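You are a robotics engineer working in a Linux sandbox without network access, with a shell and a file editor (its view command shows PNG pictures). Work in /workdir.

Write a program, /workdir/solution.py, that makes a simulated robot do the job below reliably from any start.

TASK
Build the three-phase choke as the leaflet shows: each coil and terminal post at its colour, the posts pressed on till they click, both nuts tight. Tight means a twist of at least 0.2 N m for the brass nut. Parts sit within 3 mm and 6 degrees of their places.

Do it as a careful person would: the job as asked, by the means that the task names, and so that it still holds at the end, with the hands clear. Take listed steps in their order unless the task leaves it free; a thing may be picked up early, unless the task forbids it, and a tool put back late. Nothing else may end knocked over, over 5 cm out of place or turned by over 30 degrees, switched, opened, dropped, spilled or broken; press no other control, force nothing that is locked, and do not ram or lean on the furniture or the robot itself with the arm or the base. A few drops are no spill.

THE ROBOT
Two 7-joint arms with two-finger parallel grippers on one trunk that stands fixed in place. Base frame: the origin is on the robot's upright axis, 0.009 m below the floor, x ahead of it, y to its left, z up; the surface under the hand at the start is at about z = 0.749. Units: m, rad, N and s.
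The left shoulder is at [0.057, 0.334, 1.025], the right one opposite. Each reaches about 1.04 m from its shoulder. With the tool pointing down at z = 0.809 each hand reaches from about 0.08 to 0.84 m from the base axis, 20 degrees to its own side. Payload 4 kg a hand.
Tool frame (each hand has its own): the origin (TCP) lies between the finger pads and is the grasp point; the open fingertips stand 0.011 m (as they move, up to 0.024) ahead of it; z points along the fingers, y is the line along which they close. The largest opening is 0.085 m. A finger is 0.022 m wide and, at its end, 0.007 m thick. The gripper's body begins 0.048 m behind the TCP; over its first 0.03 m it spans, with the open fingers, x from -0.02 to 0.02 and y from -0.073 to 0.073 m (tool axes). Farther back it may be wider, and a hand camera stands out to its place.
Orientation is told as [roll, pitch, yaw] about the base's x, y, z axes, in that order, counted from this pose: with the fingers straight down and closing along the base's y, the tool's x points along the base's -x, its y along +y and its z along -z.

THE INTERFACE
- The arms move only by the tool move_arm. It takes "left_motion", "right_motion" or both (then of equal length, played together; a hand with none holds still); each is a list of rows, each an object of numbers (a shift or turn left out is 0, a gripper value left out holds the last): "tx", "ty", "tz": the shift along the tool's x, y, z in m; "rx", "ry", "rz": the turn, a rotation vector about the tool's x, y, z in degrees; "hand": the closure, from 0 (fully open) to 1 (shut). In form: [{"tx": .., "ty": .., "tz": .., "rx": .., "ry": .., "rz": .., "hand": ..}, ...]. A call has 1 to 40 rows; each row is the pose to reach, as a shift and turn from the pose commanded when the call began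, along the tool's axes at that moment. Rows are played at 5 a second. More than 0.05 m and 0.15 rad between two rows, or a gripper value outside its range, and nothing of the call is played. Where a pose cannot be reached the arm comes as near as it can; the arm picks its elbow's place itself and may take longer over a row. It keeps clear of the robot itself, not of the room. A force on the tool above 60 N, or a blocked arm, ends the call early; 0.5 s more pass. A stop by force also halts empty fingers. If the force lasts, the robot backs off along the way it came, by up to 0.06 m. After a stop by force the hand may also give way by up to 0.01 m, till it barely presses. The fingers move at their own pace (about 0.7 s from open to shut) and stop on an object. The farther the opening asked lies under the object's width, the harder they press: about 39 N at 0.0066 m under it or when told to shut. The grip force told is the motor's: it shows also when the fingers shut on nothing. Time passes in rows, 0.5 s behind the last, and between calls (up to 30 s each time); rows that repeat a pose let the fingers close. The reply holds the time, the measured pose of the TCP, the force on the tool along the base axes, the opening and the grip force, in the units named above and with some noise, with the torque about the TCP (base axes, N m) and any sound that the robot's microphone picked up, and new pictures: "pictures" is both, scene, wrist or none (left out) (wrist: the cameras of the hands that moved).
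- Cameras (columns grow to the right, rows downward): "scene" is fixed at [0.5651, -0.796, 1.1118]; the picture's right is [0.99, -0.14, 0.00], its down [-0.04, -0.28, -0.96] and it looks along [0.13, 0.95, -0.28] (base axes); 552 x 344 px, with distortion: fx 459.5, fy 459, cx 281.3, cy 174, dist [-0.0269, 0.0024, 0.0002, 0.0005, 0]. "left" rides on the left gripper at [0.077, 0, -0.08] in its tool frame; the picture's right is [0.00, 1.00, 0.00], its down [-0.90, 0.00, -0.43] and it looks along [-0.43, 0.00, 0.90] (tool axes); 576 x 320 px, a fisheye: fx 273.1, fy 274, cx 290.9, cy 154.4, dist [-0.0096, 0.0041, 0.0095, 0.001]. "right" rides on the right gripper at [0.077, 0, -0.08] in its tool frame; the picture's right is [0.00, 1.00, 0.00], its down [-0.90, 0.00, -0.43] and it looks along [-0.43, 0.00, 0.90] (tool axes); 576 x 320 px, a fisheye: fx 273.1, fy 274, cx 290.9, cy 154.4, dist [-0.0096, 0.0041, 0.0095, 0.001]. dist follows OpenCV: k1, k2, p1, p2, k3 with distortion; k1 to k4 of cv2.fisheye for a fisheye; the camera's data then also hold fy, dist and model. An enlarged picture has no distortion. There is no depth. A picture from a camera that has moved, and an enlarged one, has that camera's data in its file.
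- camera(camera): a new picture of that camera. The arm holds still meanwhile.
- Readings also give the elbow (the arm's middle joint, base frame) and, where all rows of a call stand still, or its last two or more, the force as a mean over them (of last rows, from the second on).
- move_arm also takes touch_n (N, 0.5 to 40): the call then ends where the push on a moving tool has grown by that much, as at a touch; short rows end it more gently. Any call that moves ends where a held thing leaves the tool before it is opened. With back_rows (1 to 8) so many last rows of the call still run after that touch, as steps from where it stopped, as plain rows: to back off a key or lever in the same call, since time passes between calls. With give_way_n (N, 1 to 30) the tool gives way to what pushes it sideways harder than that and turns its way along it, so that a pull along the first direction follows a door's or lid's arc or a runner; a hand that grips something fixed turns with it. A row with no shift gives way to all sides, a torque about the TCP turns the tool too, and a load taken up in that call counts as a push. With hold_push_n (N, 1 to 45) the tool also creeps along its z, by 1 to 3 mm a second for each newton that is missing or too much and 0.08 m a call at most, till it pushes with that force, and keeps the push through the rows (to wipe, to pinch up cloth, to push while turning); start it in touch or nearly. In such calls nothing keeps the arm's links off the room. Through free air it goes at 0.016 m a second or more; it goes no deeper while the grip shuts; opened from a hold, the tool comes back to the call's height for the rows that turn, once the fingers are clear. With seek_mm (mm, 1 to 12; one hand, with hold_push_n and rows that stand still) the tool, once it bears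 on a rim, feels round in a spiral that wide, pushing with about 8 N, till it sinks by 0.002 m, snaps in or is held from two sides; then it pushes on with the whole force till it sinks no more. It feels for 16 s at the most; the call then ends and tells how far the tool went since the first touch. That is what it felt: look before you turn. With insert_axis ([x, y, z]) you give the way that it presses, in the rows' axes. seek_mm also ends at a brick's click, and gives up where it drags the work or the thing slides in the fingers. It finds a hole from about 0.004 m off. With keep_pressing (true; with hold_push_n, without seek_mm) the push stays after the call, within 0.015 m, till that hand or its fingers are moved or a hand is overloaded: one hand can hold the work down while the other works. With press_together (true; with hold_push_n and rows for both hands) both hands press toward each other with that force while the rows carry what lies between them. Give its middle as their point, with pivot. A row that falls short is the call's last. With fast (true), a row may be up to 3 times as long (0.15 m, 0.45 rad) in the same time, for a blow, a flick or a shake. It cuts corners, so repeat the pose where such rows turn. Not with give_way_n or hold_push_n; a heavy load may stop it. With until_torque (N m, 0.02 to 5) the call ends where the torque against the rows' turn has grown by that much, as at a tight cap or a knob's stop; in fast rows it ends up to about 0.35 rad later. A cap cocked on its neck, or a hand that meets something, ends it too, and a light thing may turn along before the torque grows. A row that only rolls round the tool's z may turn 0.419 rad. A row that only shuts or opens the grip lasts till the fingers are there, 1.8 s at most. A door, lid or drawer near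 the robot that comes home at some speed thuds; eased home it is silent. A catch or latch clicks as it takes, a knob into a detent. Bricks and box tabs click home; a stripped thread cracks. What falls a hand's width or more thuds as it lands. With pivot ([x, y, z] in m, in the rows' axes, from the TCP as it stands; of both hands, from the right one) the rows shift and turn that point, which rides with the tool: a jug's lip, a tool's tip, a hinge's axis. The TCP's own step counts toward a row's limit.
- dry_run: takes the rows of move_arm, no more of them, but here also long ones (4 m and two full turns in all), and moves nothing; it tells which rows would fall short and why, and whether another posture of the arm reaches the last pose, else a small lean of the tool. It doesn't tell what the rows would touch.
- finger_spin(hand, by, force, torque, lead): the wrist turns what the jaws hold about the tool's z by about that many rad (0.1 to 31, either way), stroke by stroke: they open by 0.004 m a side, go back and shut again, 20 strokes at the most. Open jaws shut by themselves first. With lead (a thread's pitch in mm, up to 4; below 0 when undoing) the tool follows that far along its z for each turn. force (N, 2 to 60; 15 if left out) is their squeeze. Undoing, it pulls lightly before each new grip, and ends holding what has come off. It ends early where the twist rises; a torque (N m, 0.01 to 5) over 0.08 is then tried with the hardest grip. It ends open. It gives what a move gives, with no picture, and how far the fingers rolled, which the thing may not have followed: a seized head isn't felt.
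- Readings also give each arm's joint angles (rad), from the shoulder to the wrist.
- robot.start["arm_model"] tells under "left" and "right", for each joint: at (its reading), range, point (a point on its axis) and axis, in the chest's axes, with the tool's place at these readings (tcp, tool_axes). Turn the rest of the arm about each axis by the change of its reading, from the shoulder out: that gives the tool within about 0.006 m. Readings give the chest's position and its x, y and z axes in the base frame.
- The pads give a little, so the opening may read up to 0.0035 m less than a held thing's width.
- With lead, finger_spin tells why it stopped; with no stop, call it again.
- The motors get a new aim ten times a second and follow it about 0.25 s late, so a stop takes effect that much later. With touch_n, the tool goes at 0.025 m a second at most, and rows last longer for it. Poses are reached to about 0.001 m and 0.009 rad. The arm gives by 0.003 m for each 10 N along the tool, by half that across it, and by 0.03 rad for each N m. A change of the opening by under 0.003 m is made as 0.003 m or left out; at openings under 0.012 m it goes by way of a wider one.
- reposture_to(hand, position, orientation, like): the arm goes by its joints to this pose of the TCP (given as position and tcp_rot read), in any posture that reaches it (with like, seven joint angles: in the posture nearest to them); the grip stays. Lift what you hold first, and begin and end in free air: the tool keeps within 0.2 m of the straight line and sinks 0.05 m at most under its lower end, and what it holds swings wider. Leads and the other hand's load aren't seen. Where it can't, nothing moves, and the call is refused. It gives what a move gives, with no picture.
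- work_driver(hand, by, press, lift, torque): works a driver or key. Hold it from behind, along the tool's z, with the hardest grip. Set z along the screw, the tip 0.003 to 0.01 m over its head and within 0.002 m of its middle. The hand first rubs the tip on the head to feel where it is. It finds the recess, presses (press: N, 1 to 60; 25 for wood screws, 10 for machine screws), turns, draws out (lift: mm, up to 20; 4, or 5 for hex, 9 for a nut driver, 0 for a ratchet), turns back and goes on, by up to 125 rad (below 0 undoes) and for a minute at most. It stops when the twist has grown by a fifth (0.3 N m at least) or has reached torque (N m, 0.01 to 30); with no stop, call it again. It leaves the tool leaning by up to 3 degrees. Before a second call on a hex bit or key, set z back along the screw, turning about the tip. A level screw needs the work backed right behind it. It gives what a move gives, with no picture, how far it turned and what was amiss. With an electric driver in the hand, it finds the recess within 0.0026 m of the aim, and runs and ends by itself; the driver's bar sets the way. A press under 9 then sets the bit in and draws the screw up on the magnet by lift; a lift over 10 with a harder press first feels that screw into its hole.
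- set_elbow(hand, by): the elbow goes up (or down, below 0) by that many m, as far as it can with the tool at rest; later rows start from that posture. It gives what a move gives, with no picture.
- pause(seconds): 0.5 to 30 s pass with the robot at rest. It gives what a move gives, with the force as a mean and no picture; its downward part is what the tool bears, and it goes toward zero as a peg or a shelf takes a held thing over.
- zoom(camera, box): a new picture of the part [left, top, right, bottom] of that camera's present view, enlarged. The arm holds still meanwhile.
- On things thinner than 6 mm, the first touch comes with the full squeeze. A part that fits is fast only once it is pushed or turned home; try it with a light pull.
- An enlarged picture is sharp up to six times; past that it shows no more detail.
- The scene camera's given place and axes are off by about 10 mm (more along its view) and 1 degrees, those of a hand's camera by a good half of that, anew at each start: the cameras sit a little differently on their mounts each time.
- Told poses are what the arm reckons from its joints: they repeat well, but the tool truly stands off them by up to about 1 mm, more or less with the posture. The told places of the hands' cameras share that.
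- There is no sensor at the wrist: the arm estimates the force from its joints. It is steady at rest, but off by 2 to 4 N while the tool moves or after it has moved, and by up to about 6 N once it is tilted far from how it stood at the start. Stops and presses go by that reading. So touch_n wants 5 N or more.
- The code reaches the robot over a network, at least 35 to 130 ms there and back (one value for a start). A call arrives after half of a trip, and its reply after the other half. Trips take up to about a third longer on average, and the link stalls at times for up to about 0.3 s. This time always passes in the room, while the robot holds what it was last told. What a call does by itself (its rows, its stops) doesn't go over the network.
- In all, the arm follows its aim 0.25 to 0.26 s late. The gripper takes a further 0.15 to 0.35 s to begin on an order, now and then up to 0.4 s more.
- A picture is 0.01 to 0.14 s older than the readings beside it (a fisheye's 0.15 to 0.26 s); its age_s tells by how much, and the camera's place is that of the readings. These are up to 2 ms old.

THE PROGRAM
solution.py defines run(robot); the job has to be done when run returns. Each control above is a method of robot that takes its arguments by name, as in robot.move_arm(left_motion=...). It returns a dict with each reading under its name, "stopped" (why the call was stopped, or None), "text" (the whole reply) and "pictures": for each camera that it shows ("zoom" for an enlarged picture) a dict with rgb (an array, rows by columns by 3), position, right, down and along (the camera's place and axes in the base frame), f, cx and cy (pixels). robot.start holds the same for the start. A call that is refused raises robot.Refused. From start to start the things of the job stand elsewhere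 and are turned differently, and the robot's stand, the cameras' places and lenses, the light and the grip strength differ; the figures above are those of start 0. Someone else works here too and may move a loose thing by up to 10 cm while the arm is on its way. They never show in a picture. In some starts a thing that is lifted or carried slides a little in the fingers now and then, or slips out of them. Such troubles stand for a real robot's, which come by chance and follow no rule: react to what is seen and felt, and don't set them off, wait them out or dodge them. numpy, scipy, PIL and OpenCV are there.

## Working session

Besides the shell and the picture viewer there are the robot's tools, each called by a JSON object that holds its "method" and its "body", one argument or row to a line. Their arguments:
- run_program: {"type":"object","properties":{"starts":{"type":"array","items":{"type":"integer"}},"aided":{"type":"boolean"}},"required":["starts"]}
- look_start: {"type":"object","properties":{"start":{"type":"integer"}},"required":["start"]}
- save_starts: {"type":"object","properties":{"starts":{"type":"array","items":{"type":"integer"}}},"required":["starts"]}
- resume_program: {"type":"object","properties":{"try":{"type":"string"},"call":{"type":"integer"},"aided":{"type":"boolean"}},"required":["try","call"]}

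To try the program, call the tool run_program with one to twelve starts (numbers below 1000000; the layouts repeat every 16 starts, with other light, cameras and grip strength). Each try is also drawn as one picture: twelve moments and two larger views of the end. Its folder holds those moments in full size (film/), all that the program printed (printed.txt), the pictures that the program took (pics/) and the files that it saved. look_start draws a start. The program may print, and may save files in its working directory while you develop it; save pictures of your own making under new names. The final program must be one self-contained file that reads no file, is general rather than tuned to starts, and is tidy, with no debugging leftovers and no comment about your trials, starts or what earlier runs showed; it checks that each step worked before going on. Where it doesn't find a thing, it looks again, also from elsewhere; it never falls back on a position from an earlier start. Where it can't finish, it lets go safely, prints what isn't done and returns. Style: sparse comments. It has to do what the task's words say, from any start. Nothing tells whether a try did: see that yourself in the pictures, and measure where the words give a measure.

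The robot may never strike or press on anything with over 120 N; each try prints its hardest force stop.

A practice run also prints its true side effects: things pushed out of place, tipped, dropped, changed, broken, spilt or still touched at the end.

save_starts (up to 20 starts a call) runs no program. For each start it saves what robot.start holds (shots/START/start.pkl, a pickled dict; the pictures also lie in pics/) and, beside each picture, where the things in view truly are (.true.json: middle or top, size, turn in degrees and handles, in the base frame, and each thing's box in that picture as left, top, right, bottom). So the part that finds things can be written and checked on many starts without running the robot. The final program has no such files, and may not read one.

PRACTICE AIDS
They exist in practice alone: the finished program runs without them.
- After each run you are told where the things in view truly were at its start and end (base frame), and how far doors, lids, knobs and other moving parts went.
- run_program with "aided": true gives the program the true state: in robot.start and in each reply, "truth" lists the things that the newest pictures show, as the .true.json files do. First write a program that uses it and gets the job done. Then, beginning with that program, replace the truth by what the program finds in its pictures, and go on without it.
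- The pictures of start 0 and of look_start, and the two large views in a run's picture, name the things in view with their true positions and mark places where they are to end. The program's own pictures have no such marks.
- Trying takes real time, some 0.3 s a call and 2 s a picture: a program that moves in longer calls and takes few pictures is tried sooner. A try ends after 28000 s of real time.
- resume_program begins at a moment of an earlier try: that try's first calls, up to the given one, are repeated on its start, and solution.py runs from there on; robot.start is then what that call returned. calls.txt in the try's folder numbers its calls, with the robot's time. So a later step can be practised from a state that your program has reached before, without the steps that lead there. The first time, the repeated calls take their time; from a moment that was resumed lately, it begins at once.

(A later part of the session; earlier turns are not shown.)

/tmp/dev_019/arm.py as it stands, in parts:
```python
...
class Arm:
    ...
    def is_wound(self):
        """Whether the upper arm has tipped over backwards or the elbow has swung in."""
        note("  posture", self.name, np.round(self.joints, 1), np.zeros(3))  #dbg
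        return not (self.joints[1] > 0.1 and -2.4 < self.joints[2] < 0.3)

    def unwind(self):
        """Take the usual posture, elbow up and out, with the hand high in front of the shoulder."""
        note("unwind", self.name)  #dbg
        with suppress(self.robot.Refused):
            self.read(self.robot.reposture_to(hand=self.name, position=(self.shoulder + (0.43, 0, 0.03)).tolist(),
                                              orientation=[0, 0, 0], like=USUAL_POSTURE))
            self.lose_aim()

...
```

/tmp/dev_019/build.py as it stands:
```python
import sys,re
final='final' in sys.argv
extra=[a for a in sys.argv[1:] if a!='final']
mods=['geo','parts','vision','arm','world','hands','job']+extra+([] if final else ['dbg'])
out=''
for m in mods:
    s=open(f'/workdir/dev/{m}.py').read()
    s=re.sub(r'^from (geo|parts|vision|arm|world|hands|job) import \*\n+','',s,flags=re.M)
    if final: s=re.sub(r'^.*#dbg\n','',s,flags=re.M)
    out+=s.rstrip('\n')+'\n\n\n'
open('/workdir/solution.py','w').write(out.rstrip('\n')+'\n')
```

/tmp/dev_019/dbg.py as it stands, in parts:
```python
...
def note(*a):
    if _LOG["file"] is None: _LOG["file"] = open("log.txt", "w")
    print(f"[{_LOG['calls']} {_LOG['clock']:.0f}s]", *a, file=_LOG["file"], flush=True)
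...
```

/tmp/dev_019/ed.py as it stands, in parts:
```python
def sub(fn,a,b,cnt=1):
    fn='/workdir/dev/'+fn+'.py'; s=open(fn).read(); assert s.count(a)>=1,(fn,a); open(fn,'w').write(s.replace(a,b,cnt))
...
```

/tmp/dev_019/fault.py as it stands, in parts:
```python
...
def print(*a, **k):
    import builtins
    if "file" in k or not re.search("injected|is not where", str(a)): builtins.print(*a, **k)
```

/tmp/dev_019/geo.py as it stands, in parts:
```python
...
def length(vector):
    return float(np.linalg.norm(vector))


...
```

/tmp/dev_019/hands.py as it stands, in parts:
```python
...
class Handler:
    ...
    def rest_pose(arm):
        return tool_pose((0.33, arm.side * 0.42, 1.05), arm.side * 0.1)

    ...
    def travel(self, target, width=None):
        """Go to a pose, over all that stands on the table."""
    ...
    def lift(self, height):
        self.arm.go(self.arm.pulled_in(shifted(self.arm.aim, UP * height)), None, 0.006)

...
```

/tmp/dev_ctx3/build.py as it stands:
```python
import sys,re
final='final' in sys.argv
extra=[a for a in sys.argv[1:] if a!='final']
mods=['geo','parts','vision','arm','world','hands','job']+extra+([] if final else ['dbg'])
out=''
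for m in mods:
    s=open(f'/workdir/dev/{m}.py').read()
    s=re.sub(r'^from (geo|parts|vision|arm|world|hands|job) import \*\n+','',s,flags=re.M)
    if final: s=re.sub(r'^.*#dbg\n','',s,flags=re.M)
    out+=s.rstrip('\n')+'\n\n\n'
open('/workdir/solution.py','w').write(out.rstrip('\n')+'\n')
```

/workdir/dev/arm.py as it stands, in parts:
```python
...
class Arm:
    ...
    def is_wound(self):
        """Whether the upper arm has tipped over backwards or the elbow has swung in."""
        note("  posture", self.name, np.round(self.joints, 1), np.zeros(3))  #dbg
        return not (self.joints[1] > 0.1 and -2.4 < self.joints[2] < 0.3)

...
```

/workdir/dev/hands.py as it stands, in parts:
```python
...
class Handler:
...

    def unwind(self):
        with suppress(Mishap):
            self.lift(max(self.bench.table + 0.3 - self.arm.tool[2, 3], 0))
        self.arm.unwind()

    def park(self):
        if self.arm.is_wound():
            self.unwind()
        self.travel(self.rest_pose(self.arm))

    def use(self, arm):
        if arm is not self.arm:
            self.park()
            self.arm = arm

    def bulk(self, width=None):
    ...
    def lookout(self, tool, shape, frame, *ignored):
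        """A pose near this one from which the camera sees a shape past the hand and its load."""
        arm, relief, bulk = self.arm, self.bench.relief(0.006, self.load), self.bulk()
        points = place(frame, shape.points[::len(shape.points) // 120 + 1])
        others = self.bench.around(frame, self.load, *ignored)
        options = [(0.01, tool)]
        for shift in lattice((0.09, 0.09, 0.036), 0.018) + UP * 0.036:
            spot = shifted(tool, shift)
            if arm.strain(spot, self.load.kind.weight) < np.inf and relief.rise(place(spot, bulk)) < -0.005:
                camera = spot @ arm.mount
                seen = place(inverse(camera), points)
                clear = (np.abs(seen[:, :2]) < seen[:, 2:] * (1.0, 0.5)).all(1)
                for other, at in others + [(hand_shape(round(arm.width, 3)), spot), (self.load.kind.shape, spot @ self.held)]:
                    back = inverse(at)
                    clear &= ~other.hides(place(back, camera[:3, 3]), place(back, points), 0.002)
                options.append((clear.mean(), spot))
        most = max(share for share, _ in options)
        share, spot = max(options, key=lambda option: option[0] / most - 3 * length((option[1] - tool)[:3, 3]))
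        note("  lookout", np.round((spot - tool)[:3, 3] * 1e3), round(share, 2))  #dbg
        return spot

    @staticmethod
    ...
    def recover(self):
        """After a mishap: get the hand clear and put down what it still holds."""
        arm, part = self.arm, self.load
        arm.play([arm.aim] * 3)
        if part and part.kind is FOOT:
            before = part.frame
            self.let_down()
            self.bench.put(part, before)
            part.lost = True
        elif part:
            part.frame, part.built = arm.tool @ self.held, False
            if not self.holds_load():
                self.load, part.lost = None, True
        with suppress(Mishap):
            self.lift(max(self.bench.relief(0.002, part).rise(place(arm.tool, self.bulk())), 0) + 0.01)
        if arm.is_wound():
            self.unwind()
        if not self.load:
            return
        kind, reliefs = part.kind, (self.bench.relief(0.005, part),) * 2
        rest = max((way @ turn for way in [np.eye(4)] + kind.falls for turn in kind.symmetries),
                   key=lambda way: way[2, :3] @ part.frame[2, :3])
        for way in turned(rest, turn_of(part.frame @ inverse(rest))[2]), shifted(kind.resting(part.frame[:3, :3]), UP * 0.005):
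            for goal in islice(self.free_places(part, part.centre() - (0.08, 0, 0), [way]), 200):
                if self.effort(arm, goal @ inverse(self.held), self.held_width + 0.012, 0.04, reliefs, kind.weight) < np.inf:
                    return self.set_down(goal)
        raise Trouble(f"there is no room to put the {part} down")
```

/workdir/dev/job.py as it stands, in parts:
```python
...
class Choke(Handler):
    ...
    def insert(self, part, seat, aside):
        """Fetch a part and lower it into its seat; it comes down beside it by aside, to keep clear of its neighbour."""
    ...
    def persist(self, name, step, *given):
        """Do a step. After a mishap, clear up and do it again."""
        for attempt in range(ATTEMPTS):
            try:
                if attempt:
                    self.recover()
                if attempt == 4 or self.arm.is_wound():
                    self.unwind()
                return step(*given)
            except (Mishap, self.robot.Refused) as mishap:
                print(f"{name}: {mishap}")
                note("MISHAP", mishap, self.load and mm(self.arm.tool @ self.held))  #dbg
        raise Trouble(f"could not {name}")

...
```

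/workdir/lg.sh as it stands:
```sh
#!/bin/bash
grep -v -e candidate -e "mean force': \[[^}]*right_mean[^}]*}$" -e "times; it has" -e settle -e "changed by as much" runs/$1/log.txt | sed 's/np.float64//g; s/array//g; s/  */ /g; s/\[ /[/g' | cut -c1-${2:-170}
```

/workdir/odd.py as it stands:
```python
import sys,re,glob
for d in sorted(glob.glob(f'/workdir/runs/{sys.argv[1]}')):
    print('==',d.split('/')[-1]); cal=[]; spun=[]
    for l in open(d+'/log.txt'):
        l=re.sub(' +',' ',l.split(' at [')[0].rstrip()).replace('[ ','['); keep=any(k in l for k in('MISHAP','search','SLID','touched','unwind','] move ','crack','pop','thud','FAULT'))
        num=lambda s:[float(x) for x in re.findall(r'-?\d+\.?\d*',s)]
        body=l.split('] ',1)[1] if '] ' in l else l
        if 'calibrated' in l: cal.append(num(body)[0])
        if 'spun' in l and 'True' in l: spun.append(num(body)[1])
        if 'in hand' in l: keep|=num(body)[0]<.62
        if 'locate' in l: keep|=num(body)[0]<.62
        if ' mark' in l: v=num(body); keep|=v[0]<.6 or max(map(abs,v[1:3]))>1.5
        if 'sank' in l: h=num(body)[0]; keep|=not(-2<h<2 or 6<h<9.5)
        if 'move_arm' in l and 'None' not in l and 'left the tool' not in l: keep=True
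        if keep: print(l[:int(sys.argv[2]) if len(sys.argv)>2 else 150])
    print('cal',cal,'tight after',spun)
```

```bash
cd /workdir && python3 - <<'E'
import re,glob,numpy as np
R=[]
for f in sorted(glob.glob('runs/019_*/log.txt')):
    for l in open(f):
        if '  posture' in l:
            v=[float(x) for x in re.findall(r'-?\d+\.\d*',l.split('posture')[1])][:7]
            R.append(v)
            if v[2]>-0.3 or v[1]<0.25 or v[2]<-1.8: print(f, l.strip()[:90])
R=np.array(R); np.set_printoptions(precision=2,suppress=True)
print(np.percentile(R,[0,1,5,50,95,99,100],axis=0))
E
sed -n 296,362p runs/019_start0/log.txt | grep -v settle | cut -c1-170
```

```text
runs/019_start0/log.txt [470 1158s]   posture left [1.1 1.3 0.2 0.8 0.6 1.4 1.1] [0. 0. 0.]
runs/019_start0/log.txt [531 1443s]   posture left [ 3.1 -1.2  1.7  0.8  1.2  1.7  2.4] [0. 0. 0.]
runs/019_start28/log.txt [0 0s]   posture left [ 1.   0.3  1.4  1.5 -0.3  1.5 -2.8] [0. 0. 0.]
runs/019_start29/log.txt [0 0s]   posture left [ 0.4  0.5  0.7  1.4 -0.3  1.4 -2.8] [0. 0. 0.]
runs/019_start29/log.txt [473 1370s]   posture left [ 0.3  1.  -0.2  0.7  0.2  1.4  2.1] [0. 0. 0.]
runs/019_start29/log.txt [503 1413s]   posture left [ 0.4  1.  -0.1  0.7  0.2  1.4  1.7] [0. 0. 0.]
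runs/019_start29/log.txt [533 1459s]   posture left [ 0.4  1.1 -0.1  0.5  0.1  1.5  1.7] [0. 0. 0.]
runs/019_start29/log.txt [533 1459s]   posture left [ 0.4  1.1 -0.1  0.5  0.1  1.5  1.7] [0. 0. 0.]
runs/019_start32/log.txt [0 0s]   posture left [ 0.4  0.6  0.8  1.3 -0.4  1.4 -2.8] [0. 0. 0.]
runs/019_start32/log.txt [468 1266s]   posture right [ 0.4  1.2 -0.2  0.4  0.2  1.6  2.7] [0. 0. 0.]
runs/019_start32/log.txt [478 1310s]   posture right [ 0.4  1.2 -0.2  0.4  0.2  1.6  2.7] [0. 0. 0.]
runs/019_start32/log.txt [478 1310s]   posture right [ 0.4  1.2 -0.2  0.4  0.2  1.6  2.7] [0. 0. 0.]
runs/019_start34/log.txt [0 0s]   posture left [ 0.5  0.5  0.7  1.5 -0.4  1.3 -2.8] [0. 0. 0.]
[[-0.6  -1.2  -1.3   0.3  -0.4   0.6  -2.8 ]
 [-0.6   0.36 -1.2   0.4  -0.07  0.76 -0.92]
 [-0.3   0.5  -1.2   0.5   0.2   1.    0.7 ]
 [ 0.2   1.   -0.7   1.    0.6   1.4   2.1 ]
 [ 0.5   1.2  -0.3   1.5   1.    1.7   2.7 ]
 [ 0.54  1.3   0.7   1.6   1.2   1.7   2.8 ]
 [ 3.1   1.4   1.7   1.7   1.3   1.8   2.9 ]]
[452 1116s] plan nut relay [587.2 -79.4 750.2] [    0     0 -2370] left 2.12 (h1.57 l0.80) (h0.77 l0.77)
[452 1116s]   posture right [-0.6  1.4 -1.3  1.5  0.7  0.8  1. ] [0. 0. 0.]
[455 1131s]   locate nut 0.84 1.0 moved [ 2.1  0.5 -0.2] [2 1 0] at [587.7 -87.5 765. ] [-1207 -1210 -1208] 
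[459 1139s]   grip 0.0252 [-2.   2.8 -0.5] off [ 0.5 -0.2  0.1] [-1  1  1]
[462 1146s]   in hand nut 0.85 moved [-2.06  2.42  4.81] [-11.  93.  13.] SLID [ 1.2  1.1 -1.3]
[468 1154s]   set down [-0.3  0.3 -2.3] [ 2 -1  3] [-1.1  2.2  5.7]
[470 1158s] plan nut direct right 0.56 (h0.25 l0.00) (h-0.01 l0.00)
[470 1158s]   posture left [1.1 1.3 0.2 0.8 0.6 1.4 1.1] [0. 0. 0.]
[473 1174s]   locate nut 0.78 1.0 moved [ 0.2 -3.1 -0.2] [2 1 0] at [588.2 -82.4 750. ] [  2   1 248] 
[473 1174s]     knurl 0.95 [-0.2 -0.   0.2] [  0   3 261]
[477 1181s]   grip 0.0252 [ 1.2 -0.8  0.1] off [-0.2  0.8 -0.2] [-2  2 -1]
[478 1183s]   lookout [  0. -36.   0.] 1.0
[480 1187s]   in hand nut 0.75 moved [-0.11  0.1   1.74] [-4.  1.  0.]  [ 0.8 -0.3  1.7]
[480 1187s]     knurl 0.98 [-0.1 -0.   0.1] [-2  3  1]
[481 1187s]   locate foot 0.91 0.31 moved [-0.5  1.1  0.1] [ 0 -1 -8] at [709.6   6.  750.3] [   -1    -2 -1593] 
[482 1187s]   mark 0.96 [-0.18 -0.04  0.4 ]
[484 1190s]   in hand nut 0.74 moved [ 0.01  0.03 -0.11] [-2. -4.  0.]  [-1.4 -2.3 -0.1]
[484 1190s]     knurl 0.97 [ 0.3 -0.  -0.1] [ -2 -20   1]
[490 1199s]   sank 6.7 [0.4 0.3] [ 0.  -0.3  1.4]
[491 1248s]     finger_spin None {'fingers rolled': 12.008, 'strokes': 5}
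[491 1248s]   spun 12 12.008 False (h-2.60 l0.01) [-0.1  0.3 26.8]
[494 1256s]   locate nut 0.82 1.0 moved [-1.3  0.1  1.6] [-1 38  0] at [706.9 -78.  865.5] [   2    8 -289] 
[494 1256s]     knurl 0.95 [ 0.7 -0.1 -0.8] [ -8  -9 293]
[494 1256s]   nut height 5.67
[498 1328s]     finger_spin None {'fingers rolled': 17.802, 'strokes': 6}
[498 1328s]   spun 25.0 17.802 False (h0.75 l0.02) [ 0.6  0.1 23.2]
[503 1344s]   locate nut 0.82 1.0 moved [-0.7 -0.1  0.6] [-1 39  0] at [706.7 -78.  861.7] [   3    9 -289] 
[503 1344s]     knurl 0.96 [ 0.9  0.  -0.9] [  9 -24  -5]
[503 1344s]   nut height 1.74
[510 1364s]     finger_spin None {'fingers rolled': 5.253, 'strokes': 2}
[510 1364s]   spun 5.2 5.253 False (h0.75 l0.04) [-0.2  0.4 26.9]
[515 1380s]   locate nut 0.82 1.0 moved [-0.7 -0.1  0.6] [ 0 39  0] at [706.9 -78.2 860.3] [   4    8 -289] 
[515 1380s]     knurl 0.95 [ 0.9  0.  -0.9] [ 10 -22 -13]
[515 1380s]   nut height 0.38
[516 1380s]   locate nut 0.81 1.0 moved [-0.9 -0.   1.1] [-1 39  0] at [706.8 -78.1 860.5] [   2    8 -289] 
[516 1380s]     knurl 0.96 [ 1.   0.1 -1. ] [ 11 -22 -13]
[516 1380s]   posture right [ 0.3  1.1 -0.3  0.5  0.3  1.5  2.4] [0. 0. 0.]
[518 1383s]   locate nut 0.81 1.0 moved [-0.9 -0.   0.9] [-1 38  0] at [706.9 -78.1 860.3] [   3    7 -289] 
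[518 1383s]     knurl 0.96 [ 0.9  0.  -0.8] [  9 -21 -13]
[518 1383s]   nut height 0.44
[522 1411s]     finger_spin the twist at the wrist rose to the torque asked for {'fingers rolled': 4.712, 'strokes': 3}
[522 1411s]   spun 17.3 4.712 True (h0.94 l0.02) [-0.1  0.7 26.2]
[527 1426s]   locate nut 0.83 1.0 moved [-1.1 -0.1  1.5] [ 4 42  0] at [706.6 -78.1 860.1] [   8   11 -290] 
[527 1426s]     knurl 0.96 [ 1.   0.  -0.9] [  7 -26 -15]
[527 1426s]   nut height 0.1
[527 1426s]   posture right [ 0.3  1.1 -0.3  0.5  0.3  1.5  2.4] [0. 0. 0.]
[527 1426s]   posture right [ 0.3  1.1 -0.3  0.5  0.3  1.5  2.4] [0. 0. 0.]
[529 1441s]     move_arm None {'left hand out of reach, approached as far as the arm can': 'row 27 (row 27: joint 1 at its end (1 is at the shoulder); short by 0.021 m an
[529 1441s] MISHAP the left arm stopped: out of reach None
[531 1443s]     move_arm None {'left hand out of reach, approached as far as the arm can': 'row 2 (row 2: joint 1 at its end (1 is at the shoulder); short by 0.003 m and 
[531 1443s]   posture left [ 3.1 -1.2  1.7  0.8  1.2  1.7  2.4] [0. 0. 0.]
[532 1444s]     move_arm None {'left hand out of reach, approached as far as the arm can': 'row 2 (row 2: joint 1 at its end (1 is at the shoulder); short by 0.005 m and 
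[532 1444s] unwind left
[533 1454s]   posture left [-0.6  0.5 -1.   1.4  0.4  1.4  2.8] [0. 0. 0.]
```

```bash
cd /workdir && cat dev/ed.py && python3 - <<'E'
import sys; sys.path.insert(0,'dev')
from ed import *
sub('arm','-2.4 < self.joints[2] < 0.3)','-2.4 < self.joints[2] < 0.05)')
sub('hands','''    def unwind(self):
        with suppress(Mishap):
            self.lift(max(self.bench.table + 0.3 - self.arm.tool[2, 3], 0))
        self.arm.unwind()

    def park(self):
        if self.arm.is_wound():
            self.unwind()
        self.travel(self.rest_pose(self.arm))

    def use(self, arm):
        if arm is not self.arm:
            self.park()
            self.arm = arm
''','''    def unwind(self, anyway=False):
        if anyway or self.arm.is_wound():
            with suppress(Mishap):
                self.lift(max(self.bench.table + 0.3 - self.arm.tool[2, 3], 0))
            self.arm.unwind()

    def park(self):
        self.unwind()
        self.travel(self.rest_pose(self.arm))

    def use(self, arm):
        if arm is not self.arm:
            self.park()
            self.arm = arm
            self.unwind()
''')
sub('job','''                if attempt == 4 or self.arm.is_wound():
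                    self.unwind()
''','''                self.unwind(anyway=attempt == 4)
''')
E
python3 dev/build.py && python3 dev/dry.py 2 | tail -3
```

```text
def sub(fn,a,b,cnt=1):
    fn='/workdir/dev/'+fn+'.py'; s=open(fn).read(); assert s.count(a)>=1,(fn,a); open(fn,'w').write(s.replace(a,b,cnt))
def between(fn,a,b,new):
    fn='/workdir/dev/'+fn+'.py'; s=open(fn).read(); i=s.index(a); j=s.index(b,i) if b else len(s); open(fn,'w').write(s[:i]+new+s[j:])
2 17s rows 2168: sslee L0.3 | sslee L0.31 | ppack L0.01 | ppack L0.63 | ppack L0.81 | easiest 0.01 left (h0.00 l0.00) | easiest 0.27 left (h1.57 l0.00) | rcoil L0.58 | ycoil R0.47 | bcoil R0.38 | yyoke R0.48 | cbar R1.16 | nnut L0.11 | nnut R0.1 | rpost L0.57 | easiest 0.0 left (h0.00 l0.00) | ypost L0.14 | easiest 0.01 left (h-0.00 l0.00) | bpost L0.15 | easiest 0.01 left (h0.00 l0.00)
```

```bash
cd /workdir && python3 - <<'E'
import sys; sys.path.insert(0,'dev')
from ed import *
sub('hands','''        if arm.is_wound():
            self.unwind()
        if not self.load:''','''        self.unwind()
        if not self.load:''')
sub('hands','''        share, spot = max(options, key=lambda option: option[0] / most - 3 * length((option[1] - tool)[:3, 3]))
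        note("  lookout", np.round((spot - tool)[:3, 3] * 1e3), round(share, 2))  #dbg
        return spot
''','''        return max(options, key=lambda option: option[0] / most - 3 * length((option[1] - tool)[:3, 3]))[1]
''')
E
python3 dev/build.py && python3 dev/dry.py 4 | tail -3; rm -rf /tmp/dev_024; cp -r dev /tmp/dev_024
```

```text
4 18s rows 2355: move clamp bar [-217.1  -87.6    0. ] [   0    0 -250] | cbar L0.42 | sslee L0.43 | sslee L0.3 | ppack L0.05 | ppack L0.76 | ppack L0.86 | easiest 0.0 left (h-0.12 l0.00) | easiest 0.23 left (h1.45 l0.00) | rcoil L0.49 | ycoil R1.21 | bcoil R0.48 | yyoke R0.5 | cbar L0.57 | nnut L0.0 | nnut L0.22 | rpost R0.11 | easiest 0.06 right (h0.14 l0.00) | ypost R0.16 | easiest 0.01 right (h-0.12 l0.00) | bpost R0.15 | easiest 0.01 right (h-0.12 l0.00)
```

{"method": "run_program", "body": {
  "starts": [36,37,38,39,40,41,42,43]
}}

```text
start 36: the program ran to its end; ended at 1478 s after 530 calls; force stops 0; side effects: none; picture: runs/024_start36/film.png
truly, at the start (base frame, m): choke foot middle [0.602, 0.0, 0.807], turned -97.0 degrees; lamination pack middle [0.667, 0.195, 0.79], turned -97.0 degrees; lamination pack middle [0.711, 0.19, 0.79], turned -97.0 degrees; lamination pack middle [0.755, 0.184, 0.79], turned -97.0 degrees; red coil middle [0.417, -0.178, 0.772], turned -57.0 degrees; yellow coil middle [0.538, -0.192, 0.772], turned -94.0 degrees; blue coil middle [0.622, -0.207, 0.772], turned -96.0 degrees; yoke pack middle [0.724, -0.193, 0.754], turned -97.0 degrees; clamp bar middle [0.501, -0.006, 0.754], turned -92.0 degrees; insulating sleeve middle [0.753, 0.044, 0.799], turned -103.0 degrees; insulating sleeve middle [0.741, -0.007, 0.799], turned -103.0 degrees; red terminal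 post middle [0.451, 0.066, 0.759], turned -86.0 degrees; yellow terminal post middle [0.508, 0.154, 0.759], turned -66.0 degrees; blue terminal post middle [0.463, 0.17, 0.759], turned -103.0 degrees; brass nut middle [0.591, 0.161, 0.752], turned -105.0 degrees; brass nut middle [0.59, 0.244, 0.752], turned -127.0 degrees
truly, at the end (base frame, m): choke foot middle [0.602, 0.0, 0.807], turned -97.0 degrees; lamination pack middle [0.613, -0.001, 0.789], turned -97.0 degrees; lamination pack middle [0.603, 0.0, 0.789], turned -97.0 degrees; lamination pack middle [0.593, 0.001, 0.789], turned -97.0 degrees; red coil middle [0.61, 0.049, 0.797], turned 83.0 degrees; yellow coil middle [0.604, 0.0, 0.797], turned -97.0 degrees; blue coil middle [0.597, -0.049, 0.797], turned -97.0 degrees; yoke pack middle [0.603, 0.001, 0.839], turned -97.0 degrees; clamp bar middle [0.603, 0.0, 0.85], turned -97.0 degrees; insulating sleeve middle [0.614, 0.084, 0.798], turned -67.0 degrees; insulating sleeve middle [0.592, -0.085, 0.798], turned -169.0 degrees; red terminal post middle [0.608, 0.036, 0.868], turned -167.0 degrees; yellow terminal post middle [0.603, 0.0, 0.868], turned -164.0 degrees; blue terminal post middle [0.599, -0.035, 0.868], turned 144.0 degrees; brass nut middle [0.592, -0.084, 0.86], turned 79.0 degrees; brass nut middle [0.613, 0.084, 0.861], turned 167.0 degrees
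fit the red coil: the red coil does not sit in its place
fit the red coil: the red coil is not where it was
fit the nut: the nut is not where it was
The choke is built.

start 37: the program ran to its end; ended at 1395 s after 523 calls; force stops 0; side effects: none; picture: runs/024_start37/film.png
truly, at the start (base frame, m): choke foot middle [0.626, -0.058, 0.796], turned -108.0 degrees; lamination pack middle [0.687, 0.167, 0.779], turned -107.0 degrees; lamination pack middle [0.729, 0.154, 0.779], turned -107.0 degrees; lamination pack middle [0.771, 0.141, 0.779], turned -107.0 degrees; red coil middle [0.512, -0.319, 0.761], turned -98.0 degrees; yellow coil middle [0.47, -0.196, 0.761], turned -71.0 degrees; blue coil middle [0.555, -0.223, 0.761], turned -64.0 degrees; yoke pack middle [0.701, -0.313, 0.743], turned -86.0 degrees; clamp bar middle [0.52, -0.052, 0.744], turned -99.0 degrees; insulating sleeve middle [0.737, -0.032, 0.788], turned -103.0 degrees; insulating sleeve middle [0.726, -0.083, 0.788], turned -103.0 degrees; red terminal post middle [0.499, 0.084, 0.748], turned -118.0 degrees; yellow terminal post middle [0.564, 0.137, 0.748], turned -122.0 degrees; blue terminal post middle [0.404, 0.076, 0.748], turned -121.0 degrees; brass nut middle [0.622, 0.135, 0.741], turned -97.0 degrees; brass nut middle [0.603, 0.2, 0.741], turned -105.0 degrees
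truly, at the end (base frame, m): choke foot middle [0.627, -0.058, 0.796], turned -108.0 degrees; lamination pack middle [0.637, -0.061, 0.778], turned -108.0 degrees; lamination pack middle [0.627, -0.058, 0.778], turned -108.0 degrees; lamination pack middle [0.618, -0.055, 0.778], turned -108.0 degrees; red coil middle [0.642, -0.01, 0.786], turned -108.0 degrees; yellow coil middle [0.627, -0.057, 0.786], turned -109.0 degrees; blue coil middle [0.611, -0.105, 0.786], turned -109.0 degrees; yoke pack middle [0.627, -0.056, 0.828], turned -109.0 degrees; clamp bar middle [0.627, -0.058, 0.839], turned -109.0 degrees; insulating sleeve middle [0.653, 0.023, 0.787], turned -30.0 degrees; insulating sleeve middle [0.599, -0.138, 0.787], turned -107.0 degrees; red terminal post middle [0.638, -0.024, 0.857], turned 148.0 degrees; yellow terminal post middle [0.627, -0.058, 0.857], turned 115.0 degrees; blue terminal post middle [0.615, -0.092, 0.857], turned 116.0 degrees; brass nut middle [0.6, -0.138, 0.85], turned 93.0 degrees; brass nut middle [0.653, 0.023, 0.85], turned -109.0 degrees
The choke is built.

start 38: the program ran to its end; ended at 1400 s after 533 calls; force stops 0; side effects: none; picture: runs/024_start38/film.png
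truly, at the start (base frame, m): choke foot middle [0.615, 0.066, 0.812], turned -91.0 degrees; lamination pack middle [0.639, 0.272, 0.795], turned -92.0 degrees; lamination pack middle [0.683, 0.27, 0.795], turned -92.0 degrees; lamination pack middle [0.727, 0.269, 0.795], turned -92.0 degrees; red coil middle [0.485, -0.207, 0.777], turned -90.0 degrees; yellow coil middle [0.405, -0.055, 0.777], turned -88.0 degrees; blue coil middle [0.612, -0.113, 0.777], turned -91.0 degrees; yoke pack middle [0.694, -0.109, 0.759], turned -88.0 degrees; clamp bar middle [0.5, 0.009, 0.76], turned -82.0 degrees; insulating sleeve middle [0.724, 0.156, 0.804], turned -92.0 degrees; insulating sleeve middle [0.723, 0.104, 0.804], turned -92.0 degrees; red terminal post middle [0.57, 0.241, 0.764], turned -83.0 degrees; yellow terminal post middle [0.499, 0.183, 0.764], turned -104.0 degrees; blue terminal post middle [0.492, 0.299, 0.764], turned -89.0 degrees; brass nut middle [0.543, 0.198, 0.757], turned -86.0 degrees; brass nut middle [0.433, 0.217, 0.757], turned -105.0 degrees
truly, at the end (base frame, m): choke foot middle [0.615, 0.066, 0.812], turned -91.0 degrees; lamination pack middle [0.625, 0.066, 0.794], turned -91.0 degrees; lamination pack middle [0.615, 0.066, 0.794], turned -91.0 degrees; lamination pack middle [0.605, 0.066, 0.794], turned -91.0 degrees; red coil middle [0.616, 0.116, 0.802], turned -92.0 degrees; yellow coil middle [0.615, 0.065, 0.802], turned -92.0 degrees; blue coil middle [0.614, 0.015, 0.802], turned -92.0 degrees; yoke pack middle [0.616, 0.067, 0.844], turned -91.0 degrees; clamp bar middle [0.615, 0.066, 0.856], turned -91.0 degrees; insulating sleeve middle [0.617, 0.151, 0.803], turned -63.0 degrees; insulating sleeve middle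 [0.612, -0.019, 0.803], turned -63.0 degrees; red terminal post middle [0.616, 0.102, 0.873], turned -39.0 degrees; yellow terminal post middle [0.615, 0.066, 0.873], turned -46.0 degrees; blue terminal post middle [0.615, 0.03, 0.873], turned -45.0 degrees; brass nut middle [0.613, -0.019, 0.866], turned -173.0 degrees; brass nut middle [0.617, 0.151, 0.866], turned -153.0 degrees
fit the nut: the left arm stopped: stopped in row 7 (left hand): the held thing left the tool; the commanded pose is now the measured one
The choke is built.

start 39: the program ran to its end; ended at 1264 s after 478 calls; force stops 0; side effects: none; picture: runs/024_start39/film.png
truly, at the start (base frame, m): choke foot middle [0.606, -0.002, 0.798], turned -91.0 degrees; lamination pack middle [0.654, 0.185, 0.781], turned -77.0 degrees; lamination pack middle [0.697, 0.195, 0.781], turned -77.0 degrees; lamination pack middle [0.739, 0.205, 0.781], turned -77.0 degrees; red coil middle [0.522, -0.235, 0.763], turned -84.0 degrees; yellow coil middle [0.64, -0.149, 0.763], turned -97.0 degrees; blue coil middle [0.625, -0.277, 0.763], turned -72.0 degrees; yoke pack middle [0.713, -0.205, 0.745], turned -85.0 degrees; clamp bar middle [0.471, -0.017, 0.746], turned -89.0 degrees; insulating sleeve middle [0.713, 0.021, 0.79], turned -77.0 degrees; insulating sleeve middle [0.725, -0.03, 0.79], turned -77.0 degrees; red terminal post middle [0.497, 0.148, 0.75], turned -75.0 degrees; yellow terminal post middle [0.529, 0.092, 0.75], turned -59.0 degrees; blue terminal post middle [0.394, 0.228, 0.75], turned -58.0 degrees; brass nut middle [0.579, 0.136, 0.743], turned -56.0 degrees; brass nut middle [0.576, 0.213, 0.743], turned -67.0 degrees
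truly, at the end (base frame, m): choke foot middle [0.606, -0.002, 0.798], turned -91.0 degrees; lamination pack middle [0.616, -0.002, 0.78], turned -91.0 degrees; lamination pack middle [0.605, -0.002, 0.78], turned -91.0 degrees; lamination pack middle [0.595, -0.001, 0.78], turned -91.0 degrees; red coil middle [0.607, 0.048, 0.788], turned -91.0 degrees; yellow coil middle [0.606, -0.002, 0.788], turned -91.0 degrees; blue coil middle [0.604, -0.052, 0.788], turned -92.0 degrees; yoke pack middle [0.606, -0.002, 0.83], turned -92.0 degrees; clamp bar middle [0.606, -0.002, 0.841], turned -91.0 degrees; insulating sleeve middle [0.608, 0.083, 0.789], turned -19.0 degrees; insulating sleeve middle [0.604, -0.087, 0.789], turned -80.0 degrees; red terminal post middle [0.607, 0.034, 0.859], turned -152.0 degrees; yellow terminal post middle [0.606, -0.002, 0.859], turned -135.0 degrees; blue terminal post middle [0.605, -0.038, 0.859], turned -164.0 degrees; brass nut middle [0.604, -0.087, 0.852], turned -115.0 degrees; brass nut middle [0.608, 0.083, 0.852], turned -109.0 degrees
The choke is built.

start 40: the program ran to its end; ended at 1435 s after 536 calls; force stops 0; side effects: none; picture: runs/024_start40/film.png
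truly, at the start (base frame, m): choke foot middle [0.666, -0.007, 0.799], turned -88.0 degrees; lamination pack middle [0.678, 0.205, 0.782], turned -91.0 degrees; lamination pack middle [0.721, 0.205, 0.782], turned -91.0 degrees; lamination pack middle [0.765, 0.204, 0.782], turned -91.0 degrees; red coil middle [0.598, -0.275, 0.764], turned -94.0 degrees; yellow coil middle [0.468, -0.09, 0.764], turned -80.0 degrees; blue coil middle [0.63, -0.17, 0.764], turned -123.0 degrees; yoke pack middle [0.75, -0.17, 0.746], turned -88.0 degrees; clamp bar middle [0.536, -0.031, 0.747], turned -84.0 degrees; insulating sleeve middle [0.762, 0.079, 0.791], turned -87.0 degrees; insulating sleeve middle [0.765, 0.027, 0.791], turned -87.0 degrees; red terminal post middle [0.461, 0.015, 0.751], turned -62.0 degrees; yellow terminal post middle [0.482, 0.179, 0.751], turned -89.0 degrees; blue terminal post middle [0.456, 0.136, 0.751], turned -53.0 degrees; brass nut middle [0.615, 0.138, 0.744], turned -77.0 degrees; brass nut middle [0.619, 0.211, 0.744], turned -77.0 degrees
truly, at the end (base frame, m): choke foot middle [0.666, -0.007, 0.799], turned -88.0 degrees; lamination pack middle [0.677, -0.007, 0.781], turned -89.0 degrees; lamination pack middle [0.667, -0.007, 0.781], turned -89.0 degrees; lamination pack middle [0.657, -0.007, 0.781], turned -89.0 degrees; red coil middle [0.666, 0.043, 0.789], turned -89.0 degrees; yellow coil middle [0.667, -0.007, 0.789], turned -89.0 degrees; blue coil middle [0.669, -0.057, 0.789], turned -89.0 degrees; yoke pack middle [0.668, -0.006, 0.831], turned -88.0 degrees; clamp bar middle [0.667, -0.006, 0.843], turned -88.0 degrees; insulating sleeve middle [0.664, 0.078, 0.79], turned -25.0 degrees; insulating sleeve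 middle [0.669, -0.092, 0.79], turned -86.0 degrees; red terminal post middle [0.666, 0.03, 0.86], turned -106.0 degrees; yellow terminal post middle [0.667, -0.006, 0.86], turned -178.0 degrees; blue terminal post middle [0.668, -0.042, 0.86], turned -141.0 degrees; brass nut middle [0.669, -0.092, 0.853], turned 166.0 degrees; brass nut middle [0.664, 0.078, 0.853], turned -122.0 degrees
fit the pack: the left arm stopped: stopped in row 1 (left hand): the held thing left the tool; the commanded pose is now the measured one
The choke is built.

start 41: the program ran to its end; ended at 1352 s after 488 calls; force stops 0; side effects: none; picture: runs/024_start41/film.png
truly, at the start (base frame, m): choke foot middle [0.63, 0.016, 0.809], turned -102.0 degrees; lamination pack middle [0.674, 0.234, 0.792], turned -94.0 degrees; lamination pack middle [0.718, 0.231, 0.792], turned -94.0 degrees; lamination pack middle [0.762, 0.228, 0.792], turned -94.0 degrees; red coil middle [0.549, -0.248, 0.774], turned -97.0 degrees; yellow coil middle [0.5, -0.136, 0.774], turned -115.0 degrees; blue coil middle [0.607, -0.163, 0.774], turned -84.0 degrees; yoke pack middle [0.705, -0.236, 0.756], turned -91.0 degrees; clamp bar middle [0.516, 0.013, 0.757], turned -90.0 degrees; insulating sleeve middle [0.743, 0.034, 0.801], turned -89.0 degrees; insulating sleeve middle [0.744, -0.018, 0.801], turned -89.0 degrees; red terminal post middle [0.436, 0.047, 0.761], turned -105.0 degrees; yellow terminal post middle [0.44, 0.171, 0.761], turned -103.0 degrees; blue terminal post middle [0.502, 0.175, 0.761], turned -95.0 degrees; brass nut middle [0.574, 0.16, 0.754], turned -102.0 degrees; brass nut middle [0.577, 0.269, 0.754], turned -105.0 degrees
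truly, at the end (base frame, m): choke foot middle [0.631, 0.016, 0.809], turned -102.0 degrees; lamination pack middle [0.641, 0.014, 0.791], turned -103.0 degrees; lamination pack middle [0.631, 0.016, 0.791], turned -103.0 degrees; lamination pack middle [0.621, 0.018, 0.791], turned -103.0 degrees; red coil middle [0.642, 0.066, 0.799], turned -103.0 degrees; yellow coil middle [0.631, 0.016, 0.799], turned -102.0 degrees; blue coil middle [0.619, -0.033, 0.799], turned -102.0 degrees; yoke pack middle [0.631, 0.016, 0.841], turned -102.0 degrees; clamp bar middle [0.631, 0.015, 0.852], turned -102.0 degrees; insulating sleeve middle [0.613, -0.067, 0.8], turned -101.0 degrees; red terminal post middle [0.639, 0.05, 0.87], turned -57.0 degrees; yellow terminal post middle [0.631, 0.015, 0.87], turned -55.0 degrees; blue terminal post middle [0.623, -0.02, 0.87], turned -48.0 degrees; brass nut middle [0.612, -0.067, 0.863], turned 180.0 degrees; brass nut middle [0.649, 0.099, 0.863], turned 156.0 degrees; pillar bush middle [0.544, 0.463, 0.758], turned -90.0 degrees
The choke is built.

start 42: the program ran to its end; ended at 1382 s after 506 calls; force stops 0; side effects: none; picture: runs/024_start42/film.png
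truly, at the start (base frame, m): choke foot middle [0.652, 0.034, 0.801], turned -94.0 degrees; lamination pack middle [0.667, 0.275, 0.784], turned -71.0 degrees; lamination pack middle [0.709, 0.289, 0.784], turned -71.0 degrees; lamination pack middle [0.751, 0.303, 0.784], turned -71.0 degrees; red coil middle [0.49, -0.108, 0.766], turned -93.0 degrees; yellow coil middle [0.594, -0.143, 0.766], turned -105.0 degrees; blue coil middle [0.661, -0.246, 0.766], turned -52.0 degrees; yoke pack middle [0.796, -0.119, 0.748], turned -56.0 degrees; clamp bar middle [0.552, 0.014, 0.749], turned -82.0 degrees; insulating sleeve middle [0.768, 0.077, 0.793], turned -104.0 degrees; insulating sleeve middle [0.755, 0.027, 0.793], turned -104.0 degrees; red terminal post middle [0.475, 0.062, 0.753], turned -91.0 degrees; yellow terminal post middle [0.434, 0.112, 0.753], turned -64.0 degrees; blue terminal post middle [0.413, 0.235, 0.753], turned -107.0 degrees; brass nut middle [0.576, 0.198, 0.746], turned -87.0 degrees; brass nut middle [0.572, 0.286, 0.746], turned -65.0 degrees
truly, at the end (base frame, m): choke foot middle [0.652, 0.033, 0.801], turned -94.0 degrees; lamination pack middle [0.663, 0.032, 0.783], turned -94.0 degrees; lamination pack middle [0.653, 0.033, 0.783], turned -95.0 degrees; lamination pack middle [0.643, 0.034, 0.783], turned -95.0 degrees; red coil middle [0.657, 0.082, 0.791], turned -95.0 degrees; yellow coil middle [0.652, 0.033, 0.791], turned -94.0 degrees; blue coil middle [0.649, -0.016, 0.791], turned -95.0 degrees; yoke pack middle [0.653, 0.033, 0.833], turned -94.0 degrees; clamp bar middle [0.653, 0.033, 0.845], turned -94.0 degrees; insulating sleeve middle [0.659, 0.118, 0.792], turned -64.0 degrees; insulating sleeve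 middle [0.646, -0.052, 0.792], turned -167.0 degrees; red terminal post middle [0.655, 0.069, 0.862], turned -35.0 degrees; yellow terminal post middle [0.653, 0.033, 0.862], turned 6.0 degrees; blue terminal post middle [0.65, -0.003, 0.862], turned -52.0 degrees; brass nut middle [0.646, -0.051, 0.855], turned 179.0 degrees; brass nut middle [0.659, 0.118, 0.855], turned -132.0 degrees
The choke is built.

start 43: the program ran to its end; ended at 1419 s after 534 calls; force stops 0; side effects: none; picture: runs/024_start43/film.png
truly, at the start (base frame, m): choke foot middle [0.639, 0.0, 0.809], turned -89.0 degrees; lamination pack middle [0.651, 0.258, 0.792], turned -94.0 degrees; lamination pack middle [0.695, 0.255, 0.792], turned -94.0 degrees; lamination pack middle [0.739, 0.252, 0.792], turned -94.0 degrees; red coil middle [0.462, -0.226, 0.774], turned -110.0 degrees; yellow coil middle [0.525, -0.141, 0.774], turned -66.0 degrees; blue coil middle [0.644, -0.169, 0.774], turned -81.0 degrees; yoke pack middle [0.722, -0.227, 0.756], turned -88.0 degrees; clamp bar middle [0.522, 0.013, 0.757], turned -67.0 degrees; insulating sleeve middle [0.732, 0.004, 0.801], turned -78.0 degrees; insulating sleeve middle [0.742, -0.047, 0.801], turned -78.0 degrees; red terminal post middle [0.537, 0.14, 0.761], turned -90.0 degrees; yellow terminal post middle [0.624, 0.141, 0.761], turned -120.0 degrees; blue terminal post middle [0.516, 0.264, 0.761], turned -82.0 degrees; brass nut middle [0.735, 0.084, 0.754], turned -107.0 degrees; brass nut middle [0.475, 0.185, 0.754], turned -52.0 degrees
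truly, at the end (base frame, m): choke foot middle [0.639, 0.0, 0.809], turned -89.0 degrees; lamination pack middle [0.649, 0.001, 0.791], turned -89.0 degrees; lamination pack middle [0.639, 0.0, 0.791], turned -89.0 degrees; lamination pack middle [0.629, 0.0, 0.791], turned -89.0 degrees; red coil middle [0.639, 0.05, 0.799], turned -89.0 degrees; yellow coil middle [0.64, 0.001, 0.799], turned -89.0 degrees; blue coil middle [0.641, -0.05, 0.799], turned -89.0 degrees; yoke pack middle [0.64, 0.0, 0.841], turned -89.0 degrees; clamp bar middle [0.64, 0.001, 0.853], turned -89.0 degrees; insulating sleeve middle [0.638, 0.085, 0.8], turned -19.0 degrees; insulating sleeve middle [0.641, -0.085, 0.8], turned -77.0 degrees; red terminal post middle [0.639, 0.037, 0.87], turned -44.0 degrees; yellow terminal post middle [0.64, 0.001, 0.87], turned -104.0 degrees; blue terminal post middle [0.64, -0.035, 0.87], turned -171.0 degrees; brass nut middle [0.64, -0.085, 0.863], turned 51.0 degrees; brass nut middle [0.638, 0.085, 0.863], turned -105.0 degrees
fit the blue post: the right arm stopped: stopped in row 5 (right hand): the held thing left the tool; the commanded pose is now the measured one
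The choke is built.
```

```bash
cd /workdir; python3 odd.py '024_*' 190; ./lg.sh 024_start36 200 | grep -n -A40 "plan red coil" | head -90
```

```text
== 024_start36
[29 55s] move clamp bar [-3. 100. -0.1] [0 0 250]
[105 242s] in hand pack 0.86 moved [0.23 0.49 5.6 ] [-6. 9. -1.] SLID [-1. 2.3 -5.3]
[197 412s] in hand red coil 0.74 moved [4.67 -0.26 8.68] [4. 178. -8.] SLID [0.9 1.6 4. ]
[200 417s] locate red coil 0.59 0.45 moved [9.1 8.7 -10.2] [29 -30 22]
[200 417s] MISHAP the red coil does not sit in its place None
[205 435s] locate red coil 0.4 0.43 moved [5. 2.9 -0.4] [0 -2 2]
[205 435s] MISHAP the red coil is not where it was None
[213 450s] search red coil red coil 0.68 [610.7 49.1 765.9] [20 -16 -1687] propped;
[292 617s] in hand clamp bar 0.95 moved [0.19 -0.04 0.96] [0. 55. -2.] SLID [-1.1 1.2 -3.3]
[304 646s] locate nut 0.03 0.9 moved [1.2 -8.8 0.4] [0 0 0]
[304 646s] MISHAP the nut is not where it was None
[312 662s] search nut nut 0.91 [494.2 235.1 743.5] [0 0 0];
cal [0.96, 0.96] tight after [8.796, 3.334, 8.622]
== 024_start37
[29 56s] move clamp bar [-6.2 39.5 -0.1] [0 0 -250]
[220 470s] sank 2.0 [-0.2 -0.3] [-0.7 -0.6 -1.4]
[303 623s] in hand nut 0.73 moved [-0.87 0.18 3.12] [-4. -16. -0.] SLID [2. 0.6 1.2]
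[406 1117s] unwind right
[474 1309s] sank 2.0 [0.1 -0.1] [-0.5 -1.8 4.4]
cal [0.95, 0.97] tight after [4.311, 3.718, 0.384]
== 024_start38
[1 1s] unwind left
[314 791s] MISHAP the left arm stopped: stopped in row 7 (left hand): the held thing left the tool; the commanded pose is now the measured one [558. 160.8 850.7] [-5 -7 -53]
[322 807s] search nut nut 0.83 [547.8 216.5 765. ] [0 -3141 1];
[354 890s] in hand nut 0.75 moved [-2.27 0.21 2.61] [-15. -10. 15.] SLID [-1.7 -0.5 1.6]
cal [0.95, 0.95] tight after [5.637, 1.344, 0.035]
== 024_start39
[48 125s] in hand sleeve 0.87 moved [-0.49 -0.03 1.06] [-1. 18. 0.] SLID [-1.3 0.7 6.5]
cal [0.94, 0.95] tight after [9.25, 3.107, 0.384]
== 024_start40
[91 215s] MISHAP the left arm stopped: stopped in row 1 (left hand): the held thing left the tool; the commanded pose is now the measured one [677.6 204.7 770.8] [3 -3 -1584]
[99 232s] search pack pack 0.85 [677.1 204.7 742. ] [4 4 1555] propped; pack 0.50 [676.5 154.7 742.4] [1 1 1550] propped;
[204 430s] in hand red coil 0.79 moved [1.56 0.17 -0.36] [-3. 18. -0.] SLID [-0.5 0.4 -4.1]
[267 543s] in hand yoke 0.9 moved [-0.37 -0. 3.18] [0. 11. -2.] SLID [2.2 -0.4 -6.1]
cal [0.94, 0.96] tight after [8.779, 3.962, 5.655]
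== 024_start41
[68 162s] in hand sleeve 0.92 moved [-0.28 0.2 0.86] [-2. 14. 1.] SLID [-2.4 1.7 6.2]
[367 1054s] unwind right
cal [0.94, 0.94] tight after [4.712, 6.667, 0.297]
== 024_start42
[29 56s] move clamp bar [22.6 17. -0. ] [0 0 -250]
[384 1107s] unwind right
cal [0.93, 0.95] tight after [2.88, 2.566, 0.192]
== 024_start43
[385 1075s] unwind right
[485 1349s] in hand blue post 0.76 moved [-1.55 0.01 -0.63] [2. -6. -0.] SLID [0.3 0.3 1. ]
[509 1383s] MISHAP the right arm stopped: stopped in row 5 (right hand): the held thing left the tool; the commanded pose is now the measured one None
cal [0.94, 0.95] tight after [3.752, 3.334, 2.478]
79:[177 374s] plan red coil direct left 0.5 (h-1.00 l0.20) (h1.44 l0.20)
80-[179 381s] locate red coil 0.87 1.0 moved [1.8 0.4 0.5] [0 0 -4] at [416.8 -179.9 743.9] [0 -1 -1005] 
81-[186 392s] grip 0.0561 [0.4 -1.1 0.3] off [-0.4 0.2 -0.1] [1 1 0]
82-[189 400s] in hand red coil 0.78 moved [-0.04 -0.12 0.12] [3. -0. 3.] [0.8 1.2 -5.3]
83-[190 400s] locate foot 0.95 0.21 moved [-0.4 -0.1 0.2] [1 0 1] at [602.9 -0.5 744.1] [1 -1 -1698] 
84-[191 400s] mark 0.93 [0.17 -0.1 0.49]
85-[193 404s] in hand red coil 0.79 moved [0.65 0.05 -0.43] [-2. 5. -1.] [0.2 0.2 -2.1]
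86-[196 412s] sank -0.6 [0.3 0.3] [0.9 1.6 4. ]
87-[197 412s] in hand red coil 0.74 moved [4.67 -0.26 8.68] [4. 178. -8.] SLID [0.9 1.6 4. ]
88-[200 417s] locate red coil 0.59 0.45 moved [9.1 8.7 -10.2] [29 -30 22] at [602. 53.8 747.9] [-94 142 1469] 
89-[200 417s] MISHAP the red coil does not sit in its place None
90-[202 420s] posture left [0.3 1. -0.6 0.9 0.7 1.4 0.8] [0. 0. 0.]
91-[202 420s] posture left [0.3 1. -0.6 0.9 0.7 1.4 0.8] [0. 0. 0.]
92:[202 420s] plan red coil direct right 1.88 (h-1.67 l0.22) (h-1.70 l0.40)
93-[202 420s] posture left [0.3 1. -0.6 0.9 0.7 1.4 0.8] [0. 0. 0.]
94-[203 427s] posture right [-1.6 0.6 -1.9 1.9 0.5 1.5 2.6] [0. 0. 0.]
95-[205 435s] locate red coil 0.4 0.43 moved [5. 2.9 -0.4] [0 -2 2] at [604.4 48.6 748.5] [-149 -147 -1665] 
96-[205 435s] MISHAP the red coil is not where it was None
97-[207 438s] posture right [0.3 1. -0.6 1. 0.4 1.1 0.7] [0. 0. 0.]
98-[207 438s] posture right [0.3 1. -0.6 1. 0.4 1.1 0.7] [0. 0. 0.]
99-[213 450s] search red coil red coil 0.68 [610.7 49.1 765.9] [20 -16 -1687] propped;
100-[215 482s] locate red coil 0.85 0.68 moved [-0.6 -1.9 2. ] [-31 12 -2] at [608.9 49.9 767.9] [8 19 -1688] propped
101-[217 485s] locate red coil 0.87 0.71 moved [-0.1 -0.5 -0.5] [-7 -4 8] at [608.8 49.2 768.4] [-8 3 -1690] 
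102-[218 485s] locate red coil 0.86 0.71 moved [0.1 0.1 -0.2] [-6 -4 0] at [608.9 49.1 768.2] [-8 3 -1690] 
103-[218 485s] posture right [0.5 1.2 -0.7 0.5 0.6 1.6 2.7] [0. 0. 0.]
104-[218 485s] plan yellow coil direct right 1.11 (h-1.64 l0.00) (h-1.70 l0.00)
105-[220 492s] locate yellow coil 0.89 1.0 moved [-0.3 0.4 -0.1] [0 1 1] at [538.7 -192.4 743. ] [2 0 -1638] 
106-[224 499s] grip 0.0561 [0.7 2. -1. ] off [-0.5 -0.1 0.2] [1 -2 -3]
107-[227 506s] in hand yellow coil 0.81 moved [0.09 0.14 -0.85] [2. 4. 3.] [0. -0.3 -3.5]
108-[228 506s] locate foot 0.92 0.18 moved [-1.2 -0.8 0.3] [-1 0 1] at [602.3 0.8 744.3] [0 1 -1697] 
109-[229 506s] mark 0.8 [1.11 -0.57 -0.81]
110-[231 509s] in hand yellow coil 0.83 moved [0.24 -0.05 -0.04] [1. 3. 1.] [0.3 -0.5 -5.2]
111-[237 521s] sank 1.0 [0.6 -0.3] [1.5 0.5 -1.8]
112-[240 525s] locate yellow coil 0.9 0.46 moved [0.4 -0.7 -1. ] [-1 -7 2] at [603.3 0. 768.3] [-2 4 -1694] 
113-[240 525s] posture right [0.4 1. -0.4 1. 0.3 1.2 0.7] [0. 0. 0.]
114-[240 525s] plan blue coil direct right 0.49 (h-1.68 l0.00) (h-1.70 l0.00)
115-[242 529s] locate blue coil 0.86 1.0 moved [0.1 0.9 0.4] [1 0 -1] at [622.3 -207.6 743.4] [0 1 -1681] 
116-[249 540s] grip 0.0561 [2.4 -0.4 0.4] off [0.3 -0.4 -0.1] [-3 -5 -2]
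117-[252 546s] in hand blue coil 0.81 moved [0.44 0.21 -0.47] [-1. 6. -1.] [0.6 -0.1 -3.5]
118-[253 546s] locate foot 0.96 0.16 moved [-0.2 0.2 -0.3] [-2 1 1] at [602.5 1. 744. ] [0 3 -1697] 
119-[254 546s] mark 0.93 [0.46 -0.28 0.35]
120-[256 550s] in hand blue coil 0.81 moved [0.26 0.02 -0.13] [1. 2. 3.] [0.6 -0.3 -3.9]
121-[259 559s] sank 0.2 [0.5 -0.1] [1.5 1.1 -1.8]
122-[262 562s] locate blue coil 0.88 0.46 moved [0. -0.7 -1.4] [-5 -3 -1] at [596.7 -48.8 768. ] [-3 9 -1698] 
123-[262 562s] posture right [0.3 0.9 -0.3 1.1 0.3 1.2 0.8] [0. 0. 0.]
124-[262 562s] plan yoke direct right 0.51 (h-1.69 l0.00) (h-1.70 l0.00)
125-[264 568s] locate yoke 0.97 1.0 moved [-0.6 1.7 0.3] [0 3 0] at [724.6 -192.8 744. ] [3 2 -1687] 
126-[271 577s] grip 0.03 [-1.9 -0.3 2.1] off [-0.1 -0. 0.3] [-5 0 1]
127-[274 586s] in hand yoke 0.89 moved [-0.12 0.06 -0.09] [1. 4. 1.] [0.5 -0.7 -5.7]
128-[275 586s] locate foot 0.8 0.25 moved [-0.1 -0.4 -0.2] [-1 3 -1] at [602.1 1.1 743.9] [2 3 -1698] 
129-[277 590s] in hand yoke 0.9 moved [0.05 -0.01 -0.07] [0. 1. 0.] [-0.5 -1.2 -5.1]
130-[280 595s] sank 0.4 [-0.2 0.2] [0.4 -0.7 -4.1]
131-[283 598s] locate yoke 0.91 1.0 moved [-0.3 0.3 0.1] [0 -1 1] at [602.3 1.3 829.2] [2 5 -1697] 
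132-[283 598s] posture right [0.4 0.9 -0.3 0.9 0.3 1.3 0.8] [0. 0. 0.]
```

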